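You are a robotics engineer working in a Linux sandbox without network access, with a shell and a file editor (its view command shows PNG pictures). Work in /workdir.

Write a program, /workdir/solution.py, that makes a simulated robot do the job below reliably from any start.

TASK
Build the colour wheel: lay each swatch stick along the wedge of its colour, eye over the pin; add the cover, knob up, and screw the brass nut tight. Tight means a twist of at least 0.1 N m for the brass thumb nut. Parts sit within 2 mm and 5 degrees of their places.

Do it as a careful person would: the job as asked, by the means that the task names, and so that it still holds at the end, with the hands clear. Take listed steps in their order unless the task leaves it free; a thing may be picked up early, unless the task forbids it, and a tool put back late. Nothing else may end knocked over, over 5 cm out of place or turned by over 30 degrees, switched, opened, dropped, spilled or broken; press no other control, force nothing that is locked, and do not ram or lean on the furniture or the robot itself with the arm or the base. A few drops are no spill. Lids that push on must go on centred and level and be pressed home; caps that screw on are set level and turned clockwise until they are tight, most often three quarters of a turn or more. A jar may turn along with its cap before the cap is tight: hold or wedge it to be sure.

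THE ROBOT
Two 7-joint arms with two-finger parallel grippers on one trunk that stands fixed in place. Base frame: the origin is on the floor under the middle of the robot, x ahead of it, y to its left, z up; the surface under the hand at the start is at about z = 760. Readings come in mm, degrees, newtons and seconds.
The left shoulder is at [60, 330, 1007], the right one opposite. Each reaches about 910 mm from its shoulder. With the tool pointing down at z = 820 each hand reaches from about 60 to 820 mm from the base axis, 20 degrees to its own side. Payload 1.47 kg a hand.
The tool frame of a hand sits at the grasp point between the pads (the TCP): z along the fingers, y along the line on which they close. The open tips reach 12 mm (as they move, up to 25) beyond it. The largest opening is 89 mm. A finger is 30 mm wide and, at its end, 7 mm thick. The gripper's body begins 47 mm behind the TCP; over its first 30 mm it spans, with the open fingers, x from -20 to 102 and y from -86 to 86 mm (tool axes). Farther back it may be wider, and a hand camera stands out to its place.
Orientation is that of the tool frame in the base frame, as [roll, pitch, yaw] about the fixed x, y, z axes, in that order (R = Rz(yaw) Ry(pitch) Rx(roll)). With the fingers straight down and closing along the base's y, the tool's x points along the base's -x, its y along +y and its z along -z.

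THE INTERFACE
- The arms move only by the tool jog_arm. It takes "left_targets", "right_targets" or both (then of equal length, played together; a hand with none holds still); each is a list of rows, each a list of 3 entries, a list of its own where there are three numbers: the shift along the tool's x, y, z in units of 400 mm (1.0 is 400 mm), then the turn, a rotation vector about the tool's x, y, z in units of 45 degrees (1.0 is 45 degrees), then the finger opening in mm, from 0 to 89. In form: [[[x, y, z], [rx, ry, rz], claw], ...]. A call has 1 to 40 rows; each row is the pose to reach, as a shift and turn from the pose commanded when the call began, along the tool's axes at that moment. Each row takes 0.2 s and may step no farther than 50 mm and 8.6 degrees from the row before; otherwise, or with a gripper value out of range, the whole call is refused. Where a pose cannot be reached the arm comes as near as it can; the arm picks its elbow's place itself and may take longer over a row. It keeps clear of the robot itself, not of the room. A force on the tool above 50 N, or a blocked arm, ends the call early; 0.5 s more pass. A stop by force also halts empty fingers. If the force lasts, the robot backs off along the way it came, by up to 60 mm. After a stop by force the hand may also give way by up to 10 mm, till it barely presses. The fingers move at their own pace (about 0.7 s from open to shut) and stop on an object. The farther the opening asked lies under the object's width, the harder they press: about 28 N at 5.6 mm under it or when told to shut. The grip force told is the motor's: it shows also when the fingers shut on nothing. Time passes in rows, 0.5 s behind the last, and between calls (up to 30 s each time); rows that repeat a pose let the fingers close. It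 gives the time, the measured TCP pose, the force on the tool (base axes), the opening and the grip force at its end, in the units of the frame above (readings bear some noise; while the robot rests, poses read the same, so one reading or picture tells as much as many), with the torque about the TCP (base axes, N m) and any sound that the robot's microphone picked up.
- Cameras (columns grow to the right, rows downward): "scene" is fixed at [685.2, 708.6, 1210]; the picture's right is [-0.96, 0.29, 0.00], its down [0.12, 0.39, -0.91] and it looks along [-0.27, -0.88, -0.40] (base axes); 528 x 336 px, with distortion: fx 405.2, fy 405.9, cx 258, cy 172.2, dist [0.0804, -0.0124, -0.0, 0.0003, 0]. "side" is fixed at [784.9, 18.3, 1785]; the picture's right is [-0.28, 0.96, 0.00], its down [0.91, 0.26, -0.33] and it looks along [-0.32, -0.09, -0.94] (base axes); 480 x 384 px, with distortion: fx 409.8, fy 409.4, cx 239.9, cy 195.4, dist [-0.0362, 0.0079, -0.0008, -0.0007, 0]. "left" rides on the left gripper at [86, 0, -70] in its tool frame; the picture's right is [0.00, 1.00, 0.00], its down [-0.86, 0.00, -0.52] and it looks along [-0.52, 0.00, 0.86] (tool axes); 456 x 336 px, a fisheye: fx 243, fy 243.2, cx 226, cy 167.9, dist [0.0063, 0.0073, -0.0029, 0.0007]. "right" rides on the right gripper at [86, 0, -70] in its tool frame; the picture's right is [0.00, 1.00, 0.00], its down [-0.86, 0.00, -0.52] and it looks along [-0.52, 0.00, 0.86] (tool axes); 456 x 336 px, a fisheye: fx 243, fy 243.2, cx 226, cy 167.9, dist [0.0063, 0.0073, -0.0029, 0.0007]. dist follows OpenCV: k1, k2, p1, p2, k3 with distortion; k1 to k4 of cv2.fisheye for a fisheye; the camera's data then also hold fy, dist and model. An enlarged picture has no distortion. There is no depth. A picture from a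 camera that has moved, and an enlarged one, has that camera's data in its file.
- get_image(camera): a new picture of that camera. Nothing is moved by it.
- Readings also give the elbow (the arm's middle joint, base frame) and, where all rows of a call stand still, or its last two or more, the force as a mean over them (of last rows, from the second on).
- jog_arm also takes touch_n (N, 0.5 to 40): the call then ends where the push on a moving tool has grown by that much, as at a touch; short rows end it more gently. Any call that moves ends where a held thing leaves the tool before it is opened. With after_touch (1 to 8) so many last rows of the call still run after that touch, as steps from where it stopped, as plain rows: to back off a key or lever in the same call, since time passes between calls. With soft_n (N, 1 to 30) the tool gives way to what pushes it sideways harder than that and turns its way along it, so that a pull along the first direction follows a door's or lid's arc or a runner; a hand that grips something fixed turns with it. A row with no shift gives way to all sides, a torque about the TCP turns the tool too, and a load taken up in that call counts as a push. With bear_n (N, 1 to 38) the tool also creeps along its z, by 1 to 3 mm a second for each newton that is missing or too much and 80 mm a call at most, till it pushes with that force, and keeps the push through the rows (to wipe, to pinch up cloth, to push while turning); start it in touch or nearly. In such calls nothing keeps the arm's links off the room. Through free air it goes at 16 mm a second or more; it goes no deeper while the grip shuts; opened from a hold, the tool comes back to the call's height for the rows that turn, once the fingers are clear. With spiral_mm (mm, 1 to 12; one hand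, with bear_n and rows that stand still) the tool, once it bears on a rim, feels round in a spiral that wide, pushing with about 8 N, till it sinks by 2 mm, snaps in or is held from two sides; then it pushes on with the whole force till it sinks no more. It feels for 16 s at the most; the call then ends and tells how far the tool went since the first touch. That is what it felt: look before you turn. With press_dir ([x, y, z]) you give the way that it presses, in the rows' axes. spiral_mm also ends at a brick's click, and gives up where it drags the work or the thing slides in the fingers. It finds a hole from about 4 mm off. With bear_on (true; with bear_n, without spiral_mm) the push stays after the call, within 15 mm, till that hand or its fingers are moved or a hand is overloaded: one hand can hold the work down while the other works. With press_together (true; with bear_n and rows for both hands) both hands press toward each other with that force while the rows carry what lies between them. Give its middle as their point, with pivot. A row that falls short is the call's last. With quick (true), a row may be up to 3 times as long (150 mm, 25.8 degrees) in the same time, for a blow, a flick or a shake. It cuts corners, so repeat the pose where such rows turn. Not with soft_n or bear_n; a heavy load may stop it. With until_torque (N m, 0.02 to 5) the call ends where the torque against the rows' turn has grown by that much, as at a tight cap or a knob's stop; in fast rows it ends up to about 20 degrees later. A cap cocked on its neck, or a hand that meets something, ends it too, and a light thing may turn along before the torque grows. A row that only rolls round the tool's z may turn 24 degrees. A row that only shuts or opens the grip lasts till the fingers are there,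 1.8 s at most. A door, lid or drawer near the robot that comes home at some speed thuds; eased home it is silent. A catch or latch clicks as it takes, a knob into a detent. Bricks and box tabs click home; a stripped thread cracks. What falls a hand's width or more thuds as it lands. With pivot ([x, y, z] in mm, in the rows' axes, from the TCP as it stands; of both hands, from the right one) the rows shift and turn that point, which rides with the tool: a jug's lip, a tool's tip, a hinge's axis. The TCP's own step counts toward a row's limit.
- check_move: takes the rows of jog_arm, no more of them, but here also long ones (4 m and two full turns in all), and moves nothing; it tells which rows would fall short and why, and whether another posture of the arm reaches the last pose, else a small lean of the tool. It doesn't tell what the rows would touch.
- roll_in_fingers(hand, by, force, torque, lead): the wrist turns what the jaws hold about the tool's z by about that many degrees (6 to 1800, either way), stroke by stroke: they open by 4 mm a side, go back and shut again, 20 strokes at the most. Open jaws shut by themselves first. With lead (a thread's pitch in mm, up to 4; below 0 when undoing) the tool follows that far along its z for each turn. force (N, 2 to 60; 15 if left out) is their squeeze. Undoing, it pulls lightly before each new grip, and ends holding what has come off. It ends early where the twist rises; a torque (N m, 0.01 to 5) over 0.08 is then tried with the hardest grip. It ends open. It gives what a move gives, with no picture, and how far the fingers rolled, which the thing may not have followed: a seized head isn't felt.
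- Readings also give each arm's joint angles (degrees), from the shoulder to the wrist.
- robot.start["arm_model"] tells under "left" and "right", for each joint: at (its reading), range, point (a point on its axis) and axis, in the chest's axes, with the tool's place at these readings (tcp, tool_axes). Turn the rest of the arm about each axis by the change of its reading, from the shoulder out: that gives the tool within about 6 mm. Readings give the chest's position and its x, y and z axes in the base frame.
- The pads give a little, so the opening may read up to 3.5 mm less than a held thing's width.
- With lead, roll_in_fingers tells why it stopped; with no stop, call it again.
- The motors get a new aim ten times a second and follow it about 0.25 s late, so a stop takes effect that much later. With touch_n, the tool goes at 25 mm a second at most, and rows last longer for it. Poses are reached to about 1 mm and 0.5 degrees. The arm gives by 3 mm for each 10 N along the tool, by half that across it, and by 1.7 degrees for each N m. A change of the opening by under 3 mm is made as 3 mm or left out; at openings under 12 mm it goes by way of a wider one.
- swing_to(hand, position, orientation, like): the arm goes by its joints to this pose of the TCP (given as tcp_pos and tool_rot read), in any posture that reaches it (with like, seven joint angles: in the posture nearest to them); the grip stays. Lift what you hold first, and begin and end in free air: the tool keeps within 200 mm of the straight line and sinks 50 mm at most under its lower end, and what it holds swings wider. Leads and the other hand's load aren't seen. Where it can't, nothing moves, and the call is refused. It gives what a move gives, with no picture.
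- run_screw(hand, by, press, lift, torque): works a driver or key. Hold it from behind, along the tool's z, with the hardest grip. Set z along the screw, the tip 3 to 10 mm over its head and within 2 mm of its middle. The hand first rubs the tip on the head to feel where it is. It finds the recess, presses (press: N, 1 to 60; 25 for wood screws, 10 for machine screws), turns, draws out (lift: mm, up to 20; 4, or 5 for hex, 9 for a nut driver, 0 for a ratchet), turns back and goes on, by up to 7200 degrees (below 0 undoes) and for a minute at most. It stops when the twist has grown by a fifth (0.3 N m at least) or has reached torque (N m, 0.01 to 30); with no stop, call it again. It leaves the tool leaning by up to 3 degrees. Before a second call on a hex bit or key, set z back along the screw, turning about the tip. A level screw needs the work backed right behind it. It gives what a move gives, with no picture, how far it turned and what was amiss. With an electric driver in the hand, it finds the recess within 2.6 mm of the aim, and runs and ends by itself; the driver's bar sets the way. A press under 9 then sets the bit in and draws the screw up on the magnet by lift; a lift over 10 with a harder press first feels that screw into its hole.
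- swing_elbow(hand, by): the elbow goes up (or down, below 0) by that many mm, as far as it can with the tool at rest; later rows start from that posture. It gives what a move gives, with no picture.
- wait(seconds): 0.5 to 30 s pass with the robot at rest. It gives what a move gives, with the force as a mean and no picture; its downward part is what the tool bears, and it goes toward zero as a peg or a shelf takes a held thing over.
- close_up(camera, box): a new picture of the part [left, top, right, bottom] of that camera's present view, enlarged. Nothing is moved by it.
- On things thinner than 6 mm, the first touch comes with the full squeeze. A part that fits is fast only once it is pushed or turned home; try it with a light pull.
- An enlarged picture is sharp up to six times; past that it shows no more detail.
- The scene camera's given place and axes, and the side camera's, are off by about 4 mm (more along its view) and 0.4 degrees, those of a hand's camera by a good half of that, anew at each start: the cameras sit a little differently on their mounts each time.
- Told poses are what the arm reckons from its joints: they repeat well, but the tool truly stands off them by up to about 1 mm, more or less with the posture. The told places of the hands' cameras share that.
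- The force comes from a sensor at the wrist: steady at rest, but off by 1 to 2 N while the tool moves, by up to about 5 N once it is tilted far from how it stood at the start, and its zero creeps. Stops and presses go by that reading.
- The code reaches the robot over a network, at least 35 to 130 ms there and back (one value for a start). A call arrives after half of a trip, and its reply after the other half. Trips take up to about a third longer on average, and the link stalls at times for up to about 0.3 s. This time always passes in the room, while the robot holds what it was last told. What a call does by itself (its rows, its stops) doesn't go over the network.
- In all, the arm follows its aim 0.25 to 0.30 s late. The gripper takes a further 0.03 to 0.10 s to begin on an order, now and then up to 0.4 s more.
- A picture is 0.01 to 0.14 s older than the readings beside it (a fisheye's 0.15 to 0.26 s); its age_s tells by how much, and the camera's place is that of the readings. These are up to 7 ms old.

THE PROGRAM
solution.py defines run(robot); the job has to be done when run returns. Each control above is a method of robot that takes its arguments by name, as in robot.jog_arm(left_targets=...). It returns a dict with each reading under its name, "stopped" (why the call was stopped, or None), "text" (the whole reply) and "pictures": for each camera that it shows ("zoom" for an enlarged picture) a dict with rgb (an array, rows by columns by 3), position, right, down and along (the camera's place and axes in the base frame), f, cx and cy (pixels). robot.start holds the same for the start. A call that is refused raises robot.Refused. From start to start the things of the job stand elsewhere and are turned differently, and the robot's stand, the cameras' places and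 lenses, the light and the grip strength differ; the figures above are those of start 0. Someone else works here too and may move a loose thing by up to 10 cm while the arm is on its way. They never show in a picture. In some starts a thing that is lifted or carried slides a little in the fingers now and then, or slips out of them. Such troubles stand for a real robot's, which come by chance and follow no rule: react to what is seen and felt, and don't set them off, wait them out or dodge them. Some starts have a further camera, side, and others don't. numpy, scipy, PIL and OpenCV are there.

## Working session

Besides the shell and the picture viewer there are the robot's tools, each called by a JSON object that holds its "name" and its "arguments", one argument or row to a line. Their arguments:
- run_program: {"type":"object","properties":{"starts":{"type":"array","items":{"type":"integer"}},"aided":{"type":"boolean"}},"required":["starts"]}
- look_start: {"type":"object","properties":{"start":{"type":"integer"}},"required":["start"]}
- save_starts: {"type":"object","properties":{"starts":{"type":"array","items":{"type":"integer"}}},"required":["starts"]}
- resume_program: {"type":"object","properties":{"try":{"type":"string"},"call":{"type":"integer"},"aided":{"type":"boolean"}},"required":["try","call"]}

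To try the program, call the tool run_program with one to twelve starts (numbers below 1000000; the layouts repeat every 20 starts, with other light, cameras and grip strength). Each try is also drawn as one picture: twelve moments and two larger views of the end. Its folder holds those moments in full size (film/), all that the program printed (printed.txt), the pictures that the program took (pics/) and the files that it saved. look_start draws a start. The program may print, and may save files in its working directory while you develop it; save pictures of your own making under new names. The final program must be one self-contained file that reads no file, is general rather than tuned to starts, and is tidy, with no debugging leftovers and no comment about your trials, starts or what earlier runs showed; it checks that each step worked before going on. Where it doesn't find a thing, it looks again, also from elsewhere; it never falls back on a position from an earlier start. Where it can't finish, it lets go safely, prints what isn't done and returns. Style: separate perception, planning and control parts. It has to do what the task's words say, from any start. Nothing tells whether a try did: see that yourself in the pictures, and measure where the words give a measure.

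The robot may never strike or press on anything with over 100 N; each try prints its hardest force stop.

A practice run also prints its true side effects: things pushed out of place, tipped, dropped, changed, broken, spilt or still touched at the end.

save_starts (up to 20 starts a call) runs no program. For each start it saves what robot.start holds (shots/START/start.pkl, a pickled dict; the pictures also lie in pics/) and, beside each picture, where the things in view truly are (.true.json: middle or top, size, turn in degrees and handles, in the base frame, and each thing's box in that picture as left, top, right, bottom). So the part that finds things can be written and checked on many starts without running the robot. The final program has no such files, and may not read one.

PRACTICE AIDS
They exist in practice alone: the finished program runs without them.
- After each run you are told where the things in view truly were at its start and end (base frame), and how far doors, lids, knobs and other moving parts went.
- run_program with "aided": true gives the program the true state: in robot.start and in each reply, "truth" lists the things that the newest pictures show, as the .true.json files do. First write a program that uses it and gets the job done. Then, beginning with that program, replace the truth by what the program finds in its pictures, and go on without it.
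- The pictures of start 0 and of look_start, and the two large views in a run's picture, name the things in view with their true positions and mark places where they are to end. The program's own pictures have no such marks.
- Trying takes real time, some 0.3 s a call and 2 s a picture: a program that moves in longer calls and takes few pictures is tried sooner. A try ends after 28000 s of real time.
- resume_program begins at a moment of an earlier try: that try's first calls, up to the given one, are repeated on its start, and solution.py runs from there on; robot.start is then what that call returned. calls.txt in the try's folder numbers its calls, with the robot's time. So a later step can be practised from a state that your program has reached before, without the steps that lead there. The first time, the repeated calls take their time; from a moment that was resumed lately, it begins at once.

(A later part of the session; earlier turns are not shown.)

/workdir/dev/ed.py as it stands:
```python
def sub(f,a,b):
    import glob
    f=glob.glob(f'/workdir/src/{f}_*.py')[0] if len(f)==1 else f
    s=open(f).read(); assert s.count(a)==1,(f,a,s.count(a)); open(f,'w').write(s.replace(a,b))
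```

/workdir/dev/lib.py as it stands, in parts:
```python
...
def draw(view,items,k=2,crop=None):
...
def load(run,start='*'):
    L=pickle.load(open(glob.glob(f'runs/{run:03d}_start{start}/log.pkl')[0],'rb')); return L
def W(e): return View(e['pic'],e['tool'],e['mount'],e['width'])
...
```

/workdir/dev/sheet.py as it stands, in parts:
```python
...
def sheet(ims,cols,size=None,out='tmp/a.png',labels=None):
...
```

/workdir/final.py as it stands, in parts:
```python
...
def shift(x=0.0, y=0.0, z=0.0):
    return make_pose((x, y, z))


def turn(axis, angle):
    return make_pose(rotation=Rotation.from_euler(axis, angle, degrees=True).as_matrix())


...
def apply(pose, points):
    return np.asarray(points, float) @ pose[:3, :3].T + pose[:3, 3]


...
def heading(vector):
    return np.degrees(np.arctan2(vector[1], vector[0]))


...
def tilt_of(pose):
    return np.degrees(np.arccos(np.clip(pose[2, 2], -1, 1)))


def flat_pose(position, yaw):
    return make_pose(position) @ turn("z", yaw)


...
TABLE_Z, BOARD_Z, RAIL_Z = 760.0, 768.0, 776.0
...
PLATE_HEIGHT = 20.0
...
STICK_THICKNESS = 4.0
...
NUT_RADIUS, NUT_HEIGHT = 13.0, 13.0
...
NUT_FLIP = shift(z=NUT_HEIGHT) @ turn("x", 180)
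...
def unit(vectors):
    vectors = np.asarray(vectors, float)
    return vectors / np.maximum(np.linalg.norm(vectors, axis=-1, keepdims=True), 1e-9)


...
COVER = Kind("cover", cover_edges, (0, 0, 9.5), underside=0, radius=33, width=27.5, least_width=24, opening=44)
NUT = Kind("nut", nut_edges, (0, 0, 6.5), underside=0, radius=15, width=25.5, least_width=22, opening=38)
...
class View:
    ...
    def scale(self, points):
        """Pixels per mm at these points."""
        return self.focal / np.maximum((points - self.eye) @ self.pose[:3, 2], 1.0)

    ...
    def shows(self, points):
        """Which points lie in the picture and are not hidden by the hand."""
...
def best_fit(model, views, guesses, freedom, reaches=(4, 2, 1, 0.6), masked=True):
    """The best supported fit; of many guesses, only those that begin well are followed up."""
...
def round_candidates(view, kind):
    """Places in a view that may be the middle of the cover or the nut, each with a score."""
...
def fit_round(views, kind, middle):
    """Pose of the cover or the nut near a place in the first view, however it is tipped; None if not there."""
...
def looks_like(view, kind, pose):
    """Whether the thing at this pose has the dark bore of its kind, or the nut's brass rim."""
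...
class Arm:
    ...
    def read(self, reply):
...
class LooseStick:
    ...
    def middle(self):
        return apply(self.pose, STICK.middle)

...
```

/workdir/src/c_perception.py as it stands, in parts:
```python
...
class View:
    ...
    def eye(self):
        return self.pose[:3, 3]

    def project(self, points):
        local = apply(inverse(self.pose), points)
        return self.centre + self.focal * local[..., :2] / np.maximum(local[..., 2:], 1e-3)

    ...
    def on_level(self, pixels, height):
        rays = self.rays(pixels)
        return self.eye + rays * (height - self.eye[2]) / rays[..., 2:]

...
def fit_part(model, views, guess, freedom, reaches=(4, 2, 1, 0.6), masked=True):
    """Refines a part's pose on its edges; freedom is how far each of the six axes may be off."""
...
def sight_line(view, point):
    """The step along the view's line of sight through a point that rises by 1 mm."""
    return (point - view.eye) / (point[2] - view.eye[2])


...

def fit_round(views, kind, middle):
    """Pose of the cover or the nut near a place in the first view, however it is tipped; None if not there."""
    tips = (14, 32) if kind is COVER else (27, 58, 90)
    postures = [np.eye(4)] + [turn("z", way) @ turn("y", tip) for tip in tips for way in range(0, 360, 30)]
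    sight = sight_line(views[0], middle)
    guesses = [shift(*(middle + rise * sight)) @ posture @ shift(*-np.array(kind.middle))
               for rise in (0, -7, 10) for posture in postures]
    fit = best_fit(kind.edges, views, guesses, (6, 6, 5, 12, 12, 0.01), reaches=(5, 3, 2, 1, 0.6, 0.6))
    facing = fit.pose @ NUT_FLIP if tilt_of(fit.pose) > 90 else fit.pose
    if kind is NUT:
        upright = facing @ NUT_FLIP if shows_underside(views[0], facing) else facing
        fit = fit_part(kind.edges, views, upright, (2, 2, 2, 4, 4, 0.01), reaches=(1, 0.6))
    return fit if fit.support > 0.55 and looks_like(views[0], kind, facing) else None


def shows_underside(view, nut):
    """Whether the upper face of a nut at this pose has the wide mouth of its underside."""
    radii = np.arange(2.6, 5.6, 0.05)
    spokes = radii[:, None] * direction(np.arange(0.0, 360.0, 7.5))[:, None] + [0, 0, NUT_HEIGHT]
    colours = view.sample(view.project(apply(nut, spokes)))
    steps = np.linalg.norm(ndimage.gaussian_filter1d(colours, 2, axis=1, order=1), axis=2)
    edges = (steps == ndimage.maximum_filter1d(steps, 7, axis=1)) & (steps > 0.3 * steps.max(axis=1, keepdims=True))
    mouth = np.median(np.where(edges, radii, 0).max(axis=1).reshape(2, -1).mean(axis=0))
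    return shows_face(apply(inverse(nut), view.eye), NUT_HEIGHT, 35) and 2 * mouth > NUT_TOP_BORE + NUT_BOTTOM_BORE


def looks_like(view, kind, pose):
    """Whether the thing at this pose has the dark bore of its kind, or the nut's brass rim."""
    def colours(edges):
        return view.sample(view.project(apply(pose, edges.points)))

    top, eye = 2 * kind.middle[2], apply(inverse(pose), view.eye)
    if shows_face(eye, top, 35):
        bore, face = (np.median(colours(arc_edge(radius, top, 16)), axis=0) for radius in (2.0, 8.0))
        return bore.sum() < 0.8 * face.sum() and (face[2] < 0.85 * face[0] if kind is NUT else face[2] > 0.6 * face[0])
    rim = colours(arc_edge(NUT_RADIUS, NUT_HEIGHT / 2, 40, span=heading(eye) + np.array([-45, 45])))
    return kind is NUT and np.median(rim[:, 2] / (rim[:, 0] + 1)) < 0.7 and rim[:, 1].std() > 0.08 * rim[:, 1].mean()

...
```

```bash
cd /workdir; sed -E "s/truth odd.*('nut'.*)/truth \1/" runs/030_start47/trace.txt | grep -E 'truth|take |put_aside|SETBACK|nut (sup)|twist|Error' | cut -c1-160 | tail -16; cat > dev/t32.py <<'E'
exec(open('dev/lib.py').read())
L=load(30,47); P=np.array([708,-161,773.]); idx=[]
for i in range(9,165):
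    v=W(L[i])
    if not v.shows(P[None])[0] or L[i]['truth']['brass thumb nut']['tilt']!=90: continue
    if v.scale(P)>2.2: idx.append(i)
    elif i<60:
        c=round_candidates(v,NUT)
        print(i,'%.1f'%v.scale(P),[(round(float(s),2),(m-P).round()) for s,m in c if np.linalg.norm((m-P)[:2])<20],[round(float(x),2) for x,_ in c])
print(idx)
ims=[]
for i in idx[:6]:
    v=W(L[i]); fit=best_fit(nut_edges,[v],[shift(*P)@turn('z',w)@turn('y',90)@shift(z=-6.5) for w in range(0,360,30)],(6,6,5,12,12,.01),reaches=(5,3,2,1,.6,.6))
    print(i,'fit %.2f tilt %.0f %s like %s'%(fit.support,tilt_of(fit.pose),(apply(fit.pose,NUT.middle)-P).round(1),looks_like(v,NUT,fit.pose)), fit_round([v],NUT,P) is not None)
    ims.append(draw(v,[(nut_edges,fit.pose)],k=1))
sheet(ims,3,380)
E
python dev/t32.py
```

```text
   SETBACK the nut is not in sight ['_run_code', 'add_nut', 'set_on_post', 'find_round']
   truth 'nut': ([708.0, -161.0, 773.0], -172.0, 90)}
   truth 'nut': ([708.0, -161.0, 773.0], -172.0, 90)}
   SETBACK the nut is not in sight ['_run_code', 'add_nut', 'set_on_post', 'find_round']
   truth 'nut': ([708.0, -161.0, 773.0], -172.0, 90)}
     v143 nut sup 0.76 48 [ 708.54 -163.77  758.78] yaw 94.51 tilt 87.92
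     v143+ nut sup 0.56 156 [ 706.7  -155.58  772.32] yaw -67.35 tilt 89.74
#380 put_aside nut 18 ['right', 'left']
#381 take nut right lean 85/-5 facing -0.1 open 38 cost 99 tip [-4.2 -0.   6.1]
   truth 'nut': ([739.0, -250.0, 767.0], -129.0, 0)}
     v152 nut sup 0.82 108 [ 737.97 -250.96  759.26] yaw -89.89 tilt 0.5
     v152+ nut sup 0.74 204 [ 738.04 -250.62  758.12] yaw 30.58 tilt 0.73
#410 take nut right lean 0/-1 facing -0.9 open 38 cost 8 tip [ 0.  -0.   3.3]
     twist 0.01 F [0.9 1.1 0.4] ([596.0, -49.0, 812.0], -158.0, 0) ([596.0, -49.0, 787.0], -68.0, 0)
   #449 roll_in_fingers fingers rolled: 1030.0 | strokes: 8 | stopped: the twist at the wrist rose to the torque asked for
     twist 0.17 F [1.  1.2 0. ] ([596.0, -48.0, 809.0], -171.0, 0) ([596.0, -48.0, 787.0], -68.0, 0)
9 0.8 [(0.73, array([-4., -1., -0.]))] [0.85, 0.73, 0.68, 0.68, 0.64, 0.62, 0.61, 0.59]
12 0.8 [(0.81, array([-4., 10., -0.]))] [0.91, 0.9, 0.81, 0.79, 0.79, 0.75, 0.67, 0.65]
15 1.9 [(0.76, array([-0., -1., -0.]))] [0.76, 0.76, 0.64, 0.6, 0.52, 0.51, 0.51, 0.5]
23 0.8 [(0.75, array([-3.,  9., -0.]))] [0.99, 0.88, 0.81, 0.81, 0.77, 0.75, 0.72, 0.64]
24 0.8 [(0.73, array([-3., -1., -0.]))] [0.83, 0.73, 0.72, 0.7, 0.67, 0.64, 0.6, 0.59]
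28 1.9 [(0.73, array([-0., -1., -0.]))] [0.76, 0.73, 0.63, 0.59, 0.53, 0.51, 0.48]
35 0.8 [(0.7, array([-2., -1., -0.]))] [0.84, 0.78, 0.78, 0.73, 0.7, 0.69, 0.61, 0.59]
36 0.9 [(0.71, array([-5., -2., -0.]))] [0.79, 0.71, 0.71, 0.68, 0.66, 0.63, 0.63, 0.6]
40 0.8 [(0.82, array([-3., 11., -0.]))] [1.0, 0.82, 0.76, 0.75, 0.75, 0.74, 0.69, 0.66]
42 1.8 [(0.75, array([ 3., -1., -0.]))] [0.75, 0.65, 0.54, 0.48]
43 1.8 [(0.58, array([-0.,  7., -0.]))] [0.61, 0.58, 0.52, 0.49, 0.47, 0.47]
44 1.9 [] [0.76, 0.74, 0.68, 0.63, 0.62, 0.58, 0.57, 0.56]
45 2.0 [(0.79, array([-2., -0., -0.]))] [0.79, 0.68, 0.66, 0.64, 0.6, 0.6, 0.49]
46 1.9 [(0.71, array([ 1.,  1., -0.]))] [0.71, 0.47]
52 0.8 [(0.7, array([-3., -1., -0.]))] [0.85, 0.7, 0.7, 0.67, 0.66, 0.65, 0.61, 0.6]
55 0.9 [(0.89, array([-4.,  9., -0.]))] [0.98, 0.89, 0.85, 0.8, 0.79, 0.72, 0.64, 0.63]
58 1.9 [(0.73, array([ 2., -0., -0.]))] [0.74, 0.73, 0.62, 0.57, 0.56, 0.53, 0.5, 0.5]Traceback (most recent call last):
  File "/workdir/dev/t32.py", line 4, in <module>
    v=W(L[i])
        ~^^^
IndexError: list index out of range
```

View /workdir/tmp/a.png

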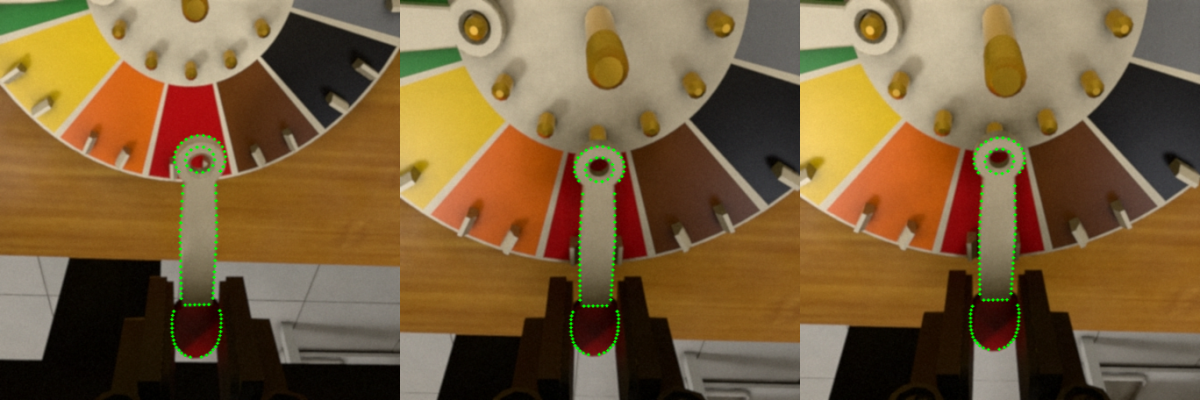

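```bash
cd /workdir; sed -i 's/range(9,165)/range(9,len(L))/; s/elif i<60/elif i<0/' dev/t32.py; python dev/t32.py
```

```text
[16, 59, 101, 131, 143, 144]
16 fit 0.77 tilt 91 [  0.4   1.5 -14.7] like True True
59 fit 0.78 tilt 89 [  0.2   1.3 -14.5] like True True
101 fit 0.77 tilt 90 [  2.    1.2 -18. ] like True True
131 fit 0.74 tilt 88 [  1.1   2.3 -13.5] like True True
143 fit 0.53 tilt 90 [-0.4 -1.9  2.3] like True False
144 fit 0.66 tilt 94 [ -0.5  -2.6 -11.8] like True True
```

View /workdir/tmp/a.png

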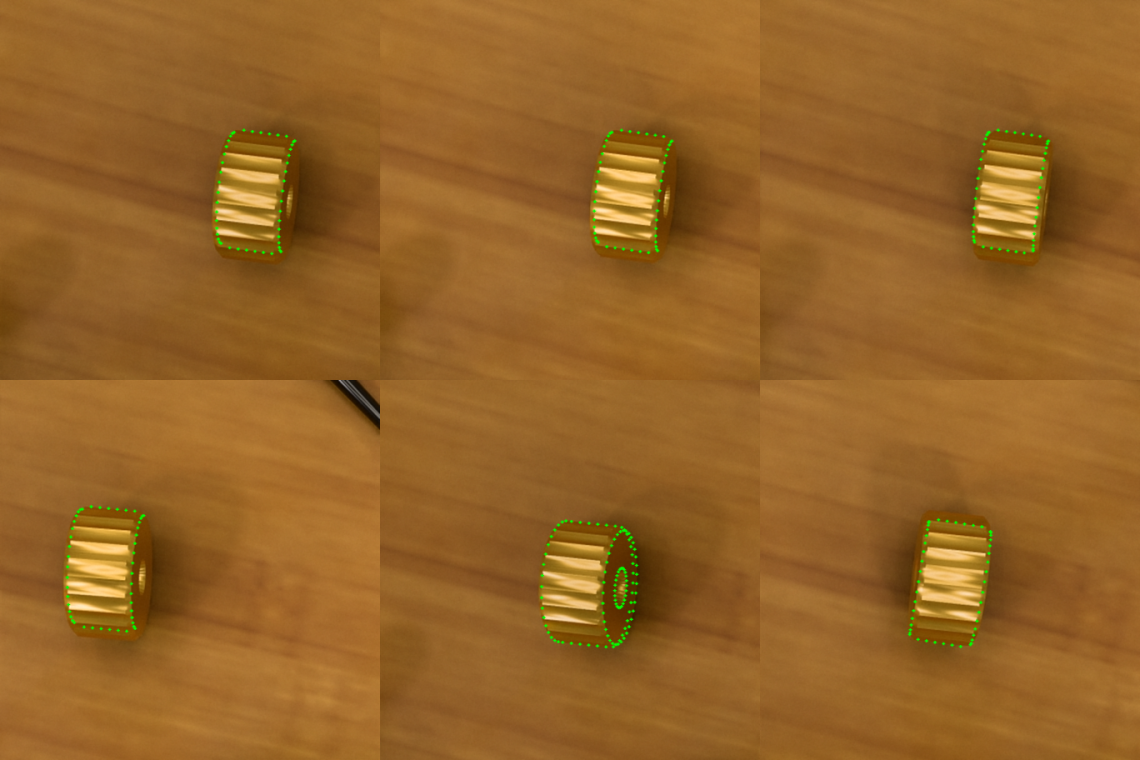

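```bash
cd /workdir; python - <<'E'
exec(open('dev/ed.py').read())
s=open('src/c_perception.py').read()
i=s.index('def fit_round('); j=s.index('def shows_underside(')
s=s[:i]+'''def fit_round(views, kind, middle):
    """Pose of the cover or the nut near a place in the first view, however it is tipped; None if not there."""
    tips = (14, 32) if kind is COVER else (27, 58)
    postures = [np.eye(4)] + [turn("z", way) @ turn("y", tip) for tip in tips for way in range(0, 360, 30)]
    sight = sight_line(views[0], middle)
    guesses = [shift(*(middle + rise * sight)) @ posture @ shift(*-np.array(kind.middle))
               for rise in (0, -7, 10) for posture in postures]
    fit = best_fit(kind.edges, views, guesses, (6, 6, 5, 12, 12, 0.01), reaches=(5, 3, 2, 1, 0.6, 0.6))
    facing = fit.pose @ NUT_FLIP if tilt_of(fit.pose) > 90 else fit.pose
    if kind is NUT:
        upright = facing @ NUT_FLIP if shows_underside(views[0], facing) else facing
        fit = fit_part(kind.edges, views, upright, (2, 2, 2, 4, 4, 0.01), reaches=(1, 0.6))
    if fit.support > 0.55 and tilt_of(facing) < 75 and looks_like(views[0], kind, facing):
        return fit
    return fit_nut_on_rim(views, middle) if kind is NUT else None


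def fit_nut_on_rim(views, middle):
    """Pose of a nut that stands on its rim near a place in the first view; None if it is not there."""
    levels = (TABLE_Z, BOARD_Z, TABLE_Z + PLATE_HEIGHT + STICK_THICKNESS)
    sight = sight_line(views[0], middle)
    guesses = [flat_pose(middle + (level + NUT_RADIUS - middle[2]) * sight, way) @ turn("y", 90)
               @ shift(0, across, along - NUT_HEIGHT / 2)
               for level in levels for way in range(0, 180, 20) for across, along in ((0, 0), (0, -5), (0, 5))]
    fit = best_fit(nut_edges, views, guesses, (0.3, 6, 6, 12, 1, 0.01), reaches=(4, 2, 1, 0.6, 0.6))
    return fit if fit.support > 0.45 and looks_like(views[0], NUT, fit.pose) else None


def recentred(view, kind, middle):
    """The place near a guess that looks most like the cover or the nut in a close view."""
    places = [(score, place) for score, place in round_candidates(view, kind)
              if np.linalg.norm(np.cross(place - middle, unit(middle - view.eye))) < 18]
    place = max(places, key=lambda found: found[0], default=(0, middle))[1]
    return view.on_level(view.project(place), middle[2])


'''+s[j:]
open('src/c_perception.py','w').write(s)
E
cat > dev/t33.py <<'E'
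exec(open('dev/lib.py').read())
import time
rng=np.random.default_rng(0)
def rep(tag,f,P): print(tag,f and ('%.2f'%f.support,(apply(f.pose,NUT.middle)-P).round(1),round(tilt_of(f.pose)),round(heading(f.pose[:3,2]))%180),end=' | ')
L=load(30,47); P=np.array([708,-161,773.])
for idx in ([16],[59],[101],[131],[143],[144],[143,144],[16,144],[131,101]):
    vs=[W(L[i]) for i in idx]; g=P+[*rng.uniform(-10,10,2),-1]; t=time.time()
    rep(idx,fit_round(vs,NUT,g),P); m=recentred(vs[0],NUT,g); rep((m-P).round(),fit_round(vs,NUT,m),P); print('%.1fs'%(time.time()-t))
# false candidates
n=0
for i,e in enumerate(L):
    v=W(e); c=v.on_level(v.centre,772)
    if v.scale(c)>2.6 and e['width']>80 and np.linalg.norm(c-e['truth']['brass thumb nut']['centre'])>45 and 16<i<143:
        c=v.on_level(np.array(v.image.shape[1::-1])/2,772); n+=1
        f=fit_round([v],NUT,recentred(v,NUT,c))
        if f: print('FALSE',i,f.support,f.pose[:3,3],tilt_of(f.pose))
print(n)
E
python dev/t33.py
```

```text
[16] ('0.81', array([-0.1, -0.9, -0. ]), 90, 98) | [-2. -0. -1.] ('0.79', array([-0.1, -0.9, -0. ]), 90, 98) | 2.2s
[59] None | [-4. -1. -1.] ('0.48', array([-4.6, -1.9,  0. ]), 90, 102) | 2.3s
[101] None | [-1. -0. -1.] ('0.78', array([-0.4, -1. , -0. ]), 90, 98) | 2.1s
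[131] ('0.83', array([-0.5, -0.9, -0. ]), 90, 99) | [-1. -0. -1.] ('0.83', array([-0.5, -0.9, -0. ]), 90, 99) | 2.1s
[143] ('0.48', array([0.8, 7. , 8.1]), 90, 3) | [ 1.  0. -1.] ('0.52', array([-0.5, -1.3,  0.1]), 90, 98) | 2.2s
[144] ('0.45', array([-0.8, -7.5,  8. ]), 90, 7) | [-0. -1. -1.] ('0.77', array([-0.2, -0.8,  0. ]), 90, 98) | 2.2s
[143, 144] None | [ 1.  0. -1.] ('0.55', array([-0.4, -1.1, -0.4]), 90, 98) | 3.8s
[16, 144] None | [-2. -0. -1.] ('0.78', array([-0.2, -0.9, -0. ]), 90, 98) | 3.8s
[131, 101] None | [-1. -0. -1.] ('0.79', array([-0.5, -1. ,  0.1]), 90, 99) | 4.3s
FALSE 20 0.570762494868267 [767.62 530.13 781.01] 90.30454565063867
FALSE 30 0.6010262275833348 [596.95 -49.25 800.01] 5.272846369792018
FALSE 60 0.5561059884685888 [794.92 128.55 764.88] 136.91028019549685
FALSE 63 0.5548973497243855 [767.76 530.03 781.01] 90.19404803665613
FALSE 72 0.6117716493016648 [596.76 -48.66 799.5 ] 10.202364926829723
FALSE 103 0.5009810986907826 [795.11 257.7  781.01] 90.08177342554768
FALSE 117 0.7623714397439662 [595.3  -50.78 803.78] 1.396315865169169
FALSE 131 0.827457441933964 [ 708.47 -168.28  773.  ] 90.18788221835543
43
```

```bash
cd /workdir && ls && ls src dev old && wc -l src/*.py && cat dev/build.sh
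```

```text
dev
final.py
mont.py
old
pics
runs
shots
solution.py
src
start0
summ.py
tmp
dev:
base.py
br.sh
build.sh
camlib.py
ctl.py
drops.py
e1.py
e2.py
ed.py
inj.py
inj2.py
lib.py
mkres.py
p1.py
p2.py
p3.py
p4.py
p5.py
p6.py
p7.py
p8.py
p9.py
sheet.py
shim.py
showlog.py
sum.sh
t1.py
t10.py
t11.py
t12.py
t13.py
t14.py
t15.py
t16.py
t17.py
t18.py
t19.py
t2.py
t20.py
t21.py
t22.py
t23.py
t24.py
t25.py
t26.py
t27.py
t28.py
t29.py
t3.py
t30.py
t31.py
t32.py
t33.py
t4.py
t5.py
t6.py
t7.py
t8.py
t9.py
tile.py
trace.py

old:
src_v1
src_v2
src_v3

src:
a_geometry.py
b_models.py
c_perception.py
d_planning.py
e_control.py
f_job.py
    93 src/a_geometry.py
   248 src/b_models.py
   569 src/c_perception.py
   461 src/d_planning.py
   145 src/e_control.py
   685 src/f_job.py
  2201 total
#!/bin/bash
cd /workdir; cat src/[a-f]_*.py > final.py
if [ "$1" = final ]; then cp final.py solution.py; else cat final.py dev/trace.py $@ > solution.py; fi
python -m pyflakes final.py 2>/dev/null; python -c "import ast;ast.parse(open('solution.py').read())"; wc -l solution.py
```

```bash
cd /workdir && cat src/a_geometry.py src/b_*.py
```

```text
"""Builds the colour wheel: twelve swatch sticks, the hub cover and the brass thumb nut.

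Lengths are in mm and angles in degrees; poses are 4 x 4 matrices in the base frame.
"""
import contextlib
import functools
import itertools
from dataclasses import dataclass, field, replace

import cv2
import numpy as np
from scipy import ndimage
from scipy.optimize import linear_sum_assignment
from scipy.spatial import cKDTree
from scipy.spatial.transform import Rotation


# ======================================================================================
# Geometry
# ======================================================================================

def make_pose(position=(0, 0, 0), rotation=None):
    pose = np.eye(4)
    pose[:3, 3] = position
    if rotation is not None:
        pose[:3, :3] = rotation
    return pose


def shift(x=0.0, y=0.0, z=0.0):
    return make_pose((x, y, z))


def turn(axis, angle):
    return make_pose(rotation=Rotation.from_euler(axis, angle, degrees=True).as_matrix())


def twist(vector):
    """Pose from a shift and a rotation vector."""
    return make_pose(vector[:3], Rotation.from_rotvec(vector[3:], degrees=True).as_matrix())


def untwist(pose):
    return np.r_[pose[:3, 3], Rotation.from_matrix(pose[:3, :3]).as_rotvec(degrees=True)]


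def inverse(pose):
    return make_pose(-pose[:3, :3].T @ pose[:3, 3], pose[:3, :3].T)


def apply(pose, points):
    return np.asarray(points, float) @ pose[:3, :3].T + pose[:3, 3]


def gap(a, b):
    """Distance and angle between two poses."""
    step = untwist(inverse(a) @ b)
    return np.linalg.norm(step[:3]), np.linalg.norm(step[3:])


def heading(vector):
    return np.degrees(np.arctan2(vector[1], vector[0]))


def direction(angle):
    angle = np.radians(angle)
    return np.stack([np.cos(angle), np.sin(angle), np.zeros_like(angle)], axis=-1)


def wrap(angle):
    return (angle + 180.0) % 360.0 - 180.0


def tilt_of(pose):
    return np.degrees(np.arccos(np.clip(pose[2, 2], -1, 1)))


def flat_pose(position, yaw):
    return make_pose(position) @ turn("z", yaw)


def levelled(pose):
    return flat_pose(pose[:3, 3], heading(pose[:3, 0]))


def turned_about(pose, point, rotation):
    """The pose after a rotation, given in its own axes, about a point in its own frame."""
    return pose @ shift(*point) @ rotation @ shift(*-np.asarray(point, float))


def tool_pose(position, yaw, lean=0.0):
    """Tool pointing down with its camera toward yaw; lean swings the fingertips toward yaw."""
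    return flat_pose(position, yaw) @ turn("y", -lean) @ turn("x", 180)


# ======================================================================================
# Models of the hand and the parts
# ======================================================================================

TABLE_Z, BOARD_Z, RAIL_Z = 760.0, 768.0, 776.0
SHOULDERS = {"left": np.array([60.0, 330.0, 1007.0]), "right": np.array([60.0, -330.0, 1007.0])}
CAMERA_MOUNT = shift(86, 0, -70) @ turn("y", -31.25) @ turn("z", 90)

# Wedge colours, clockwise as seen from above.
COLOURS = {
    "red": (190, 12, 15), "orange": (226, 112, 12), "yellow": (231, 203, 25),
    "green": (22, 137, 33), "teal": (8, 148, 160), "blue": (18, 67, 181),
    "purple": (100, 30, 156), "pink": (232, 138, 179), "white": (231, 237, 234),
    "grey": (128, 133, 137), "black": (15, 13, 11), "brown": (103, 58, 12),
}
IVORY = np.array([230.0, 228.0, 205.0])
WEDGE_ANGLE = {name: -30.0 * index for index, name in enumerate(COLOURS)}

# The wheel's frame lies on top of its plate, x along the red wedge.
PLATE_HEIGHT = 20.0
WHEEL_RADIUS = 67.5
PIN_CIRCLE = 24.0
POST_HEIGHT = 33.0
HEADS_RADIUS = 96.0

# A stick's frame lies in the middle of its eye, x toward its head.
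STICK_THICKNESS = 4.0
SHAFT_SIDE = [(5.5, 3.55), (20.0, 4.42), (44.5, 4.42)]
HEAD_SIDE = [(48.0, 6.4), (51.5, 7.2), (59.5, 7.35), (65.3, 6.55), (70.0, 4.25), (72.0, 1.0)]
EYE_SIDE = [(-5.4, 0.0), (-4.0, 3.6), (-2.0, 5.0), (0.0, 5.4), (2.0, 5.0), (4.0, 3.6)]

# The frames of the cover and the nut lie in the middle of their undersides.
COVER_RADIUS, COVER_DISC, COVER_HEIGHT, KNOB_RADIUS = 32.0, 7.0, 19.0, 14.0
NUT_RADIUS, NUT_HEIGHT = 13.0, 13.0
NUT_TOP_BORE, NUT_BOTTOM_BORE = 3.75, 4.2
NUT_FLIP = shift(z=NUT_HEIGHT) @ turn("x", 180)

# The nut's height over the plate where its thread takes and where it is home; twists in N m.
NUT_START, NUT_SEAT, NUT_PITCH = 28.0, STICK_THICKNESS + COVER_HEIGHT, 1.0
LEAST_TWIST, FIRM_TWIST = 0.115, 0.15


# The pads end this far short of the fingertips.
PAD_INSET = 1.2


def fingertip_reach(opening):
    """How far the fingertips lie beyond the TCP."""
    return np.interp(opening, [0, 15, 26, 40, 60, 89], [24.5, 25.3, 25.3, 24.3, 21.2, 12.4])


def seat_of(wheel, colour):
    """Pose of a stick that lies in its place."""
    return wheel @ turn("z", WEDGE_ANGLE[colour]) @ shift(PIN_CIRCLE, 0, STICK_THICKNESS / 2)


@dataclass
class Edges:
    """Points on a part's visible edges, in its own frame.

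    An edge runs along its tangent. Its step is the direction in which the colour changes
    from its right side to its left side, as seen; it is zero where that is not known.
    """
    points: np.ndarray
    tangents: np.ndarray
    steps: np.ndarray

    @staticmethod
    def join(pieces):
        return Edges(*(np.vstack([getattr(piece, name) for piece in pieces])
                       for name in ("points", "tangents", "steps")))

    def only(self, keep):
        return Edges(self.points[keep], self.tangents[keep], self.steps[keep])

    def placed(self, pose):
        return Edges(apply(pose, self.points), self.tangents @ pose[:3, :3].T, self.steps)


def unit(vectors):
    vectors = np.asarray(vectors, float)
    return vectors / np.maximum(np.linalg.norm(vectors, axis=-1, keepdims=True), 1e-9)


def line_edge(corners, spacing, step=(0, 0, 0)):
    corners = np.asarray(corners, float)
    points, tangents = [], []
    for start, end in zip(corners, corners[1:]):
        count = max(1, int(round(np.linalg.norm(end - start) / spacing)))
        points += [start + (end - start) * (k + 0.5) / count for k in range(count)]
        tangents += [unit(end - start)] * count
    return Edges(np.array(points), np.array(tangents), np.tile(unit(step), (len(points), 1)))


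def arc_edge(radius, height, count, step=(0, 0, 0), span=(0, 360)):
    """An anticlockwise arc; seen from above, its left side is the inside."""
    angles = span[0] + (span[1] - span[0]) * (np.arange(count) + 0.5) / count
    return Edges(radius * direction(angles) + [0, 0, height], direction(angles + 90),
                 np.tile(unit(step), (count, 1)))


def hidden_by_cylinder(points, eye, radius, low, high):
    """Which points an upright cylinder round the origin hides from the eye."""
    hidden = np.zeros(len(points), bool)
    for height in np.linspace(low, high, 7):
        share = (height - points[:, 2]) / (eye[2] - points[:, 2])
        crossing = points + share[:, None] * (eye - points)
        hidden |= (share > 1e-6) & (np.hypot(crossing[:, 0], crossing[:, 1]) < radius)
    return hidden


def cylinder_outline(eye, radius, low, high, count, step=(0, 0, 0)):
    """Silhouette of an upright cylinder: far top rim, near bottom rim and both flanks."""
    top, bottom = arc_edge(radius, high, count, step), arc_edge(radius, low, count, step)
    near = top.points[:, :2] @ eye[:2] > radius ** 2
    pieces = [top.only(~near), bottom.only(near)]
    distance = np.hypot(eye[0], eye[1])
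    if (distance - radius) * (high - low) > 2.5 * (eye[2] - high):
        spread = np.degrees(np.arccos(radius / distance))
        for sign in (1, -1):
            foot = radius * direction(heading(eye) + sign * spread)
            ends = [foot + [0, 0, low], foot + [0, 0, high]][::sign]
            pieces.append(line_edge(ends, 2.0, step))
    return Edges.join(pieces)


def finger_edges(opening):
    """Silhouette of both fingers in the tool frame."""
    tip, inner, darker = fingertip_reach(opening), opening / 2, -np.ones(3)
    outline = [[(15.0, inner + 7.5, tip - 14.0), (15.0, inner + 7.5, tip - 2.0)],
               [(15.0, inner + 6.4, tip - 0.6), (15.0, inner + 3.0, tip - 0.6)],
               [(11.0, inner, tip - 1.2), (-10.0, inner, tip - 1.2)],
               [(-14.0, inner, tip - 6.0), (-14.0, inner, tip - 32.0)]]
    return Edges.join([line_edge(np.array(ends) * [1, sign, 1], spacing, sign * darker)
                       for sign in (1, -1) for ends, spacing in zip(outline, (0.7, 0.25, 1, 1))])


def build_wheel_edges():
    pieces = []
    for name, colour in COLOURS.items():
        step = np.array(colour) - IVORY
        if np.linalg.norm(step) < 60:
            continue
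        sides = [[radius * direction(angle) for radius in radii]
                 for angle, radii in ((-13.97, (33.0, 64.0)), (13.97, (64.0, 33.0)))]
        wedge = [line_edge(side, 3.0, step) for side in sides]
        for span in ((-13, -8), (8, 13)):
            wedge += [arc_edge(66.2, 0, 2, step, span), arc_edge(30.0, 0, 1, -step, np.add(span, np.sign(span)))]
        pieces.append(Edges.join(wedge).placed(turn("z", WEDGE_ANGLE[name])))
    return Edges.join(pieces)


WHEEL_EDGES = build_wheel_edges()


def wheel_edges(eye):
    return WHEEL_EDGES


def build_stick_edges():
    """The outline of a stick's upper face, its eye and the line where its head begins."""
    pieces = [arc_edge(5.38, 1.6, 20, span=(50, 310)), arc_edge(3.05, 2.0, 14, (-1, -1, -1)),
              line_edge([(45.7, -4, 2), (45.7, 4, 2)], 1.3)]
    for side in (SHAFT_SIDE, HEAD_SIDE):
        corners = np.c_[np.array(side), np.full(len(side), 1.6)]
        pieces += [line_edge(corners[::-1], 2.0), line_edge(corners * [1, -1, 1], 2.0)]
    return Edges.join(pieces)


STICK_EDGES = build_stick_edges()


def stick_edges(eye):
    return STICK_EDGES


def covered_stick_edges(eye):
    return STICK_EDGES.only(STICK_EDGES.points[:, 0] > 16)


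def edgewise_stick_edges(eye):
    """For a stick that stands on its edge: the face toward the eye and the rest of its upper edge."""
    near = STICK_EDGES.only(np.hypot(*STICK_EDGES.points[:, :2].T) > 4)
    far = near.only(near.points[:, 1] > 3.5).placed(shift(z=-3.2))
    edges = Edges.join([near, far, line_edge([(45.7, 5, -2), (45.7, 5, 2)], 0.7)])
    return edges if eye[2] > 0 else Edges(edges.points * (1, 1, -1), edges.tangents * (1, 1, -1), edges.steps)


def cover_edges(eye):
    rim = cylinder_outline(eye, COVER_RADIUS, 0.6, COVER_DISC - 0.6, 72)
    rim = rim.only(~hidden_by_cylinder(rim.points, eye, KNOB_RADIUS + 0.5, COVER_DISC, COVER_HEIGHT))
    return Edges.join([rim, arc_edge(3.3, COVER_HEIGHT, 24, (-1, -1, -1))])


def nut_edges(eye, bore=NUT_TOP_BORE):
    """The nut's faces differ only in the mouth of the bore; seen edge on, it shows neither."""
    if eye[2] < NUT_HEIGHT / 2:
        return nut_edges(apply(NUT_FLIP, eye), NUT_BOTTOM_BORE).placed(NUT_FLIP)
    body = cylinder_outline(eye, NUT_RADIUS - 0.3, 1.0, NUT_HEIGHT - 1.0, 36)
    face = arc_edge(12.0, NUT_HEIGHT, 36)
    if shows_face(eye, NUT_HEIGHT, 15):
        return Edges.join([body, face, arc_edge(bore, NUT_HEIGHT, 24, (-1, -1, -1))])
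    rims = Edges.join([face, arc_edge(12.0, 0, 36)])
    return Edges.join([body.only(body.tangents[:, 2] != 0), rims.only(rims.points[:, :2] @ eye[:2] > 0)])


def shows_face(eye, height, angle):
    """Whether the eye stands more than this angle above a level face round the z axis."""
    return eye[2] - height > np.tan(np.radians(angle)) * np.hypot(eye[0], eye[1])


def patch(xs, ys, height):
    return np.array([(x, y, height) for x in xs for y in ys], float)


def disc(radius, height):
    rings = np.linspace(radius, 1, int(radius / 4) + 2)
    return np.vstack([arc_edge(ring, height, int(2 * ring) + 2).points for ring in rings])


# Points on the tops of things, in their own frames, which the fingers have to keep clear of.
STICK_TOP = np.vstack([patch(range(-5, 48, 3), (-4.5, 0, 4.5), 2), patch(range(48, 73, 3), (-7, 0, 7), 2)])
RAILS_TOP = patch((12, 15, 18, 44.5, 47.5, 50.5), range(-21, 22, 3), -2)
BOARD_TOP = patch(np.linspace(-82, 89, 30), np.linspace(-25.5, 25.5, 9), BOARD_Z - RAIL_Z - 2)
COVER_TOP = np.vstack([disc(COVER_RADIUS, COVER_DISC), disc(KNOB_RADIUS, COVER_HEIGHT)])
PIN_AND_GUIDES = np.vstack([patch((-1.5, 1.5), (-1.5, 1.5), 6), patch((31, 34.5, 38), (-8, -6, 6, 8), 2.5)])
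WHEEL_TOP = np.vstack([disc(WHEEL_RADIUS, 0), disc(3, POST_HEIGHT)]
                      + [apply(seat_of(np.eye(4), colour), PIN_AND_GUIDES) for colour in COLOURS])


@dataclass(frozen=True)
class Kind:
    """What the program knows about a kind of loose part."""
    name: str
    edges: object
    middle: tuple
    underside: float
    radius: float
    width: float
    least_width: float
    opening: float


STICK = Kind("stick", stick_edges, (33, 0, 0), underside=-2, radius=7.5, width=15.0, least_width=7, opening=28)
COVER = Kind("cover", cover_edges, (0, 0, 9.5), underside=0, radius=33, width=27.5, least_width=24, opening=44)
NUT = Kind("nut", nut_edges, (0, 0, 6.5), underside=0, radius=15, width=25.5, least_width=22, opening=38)
```

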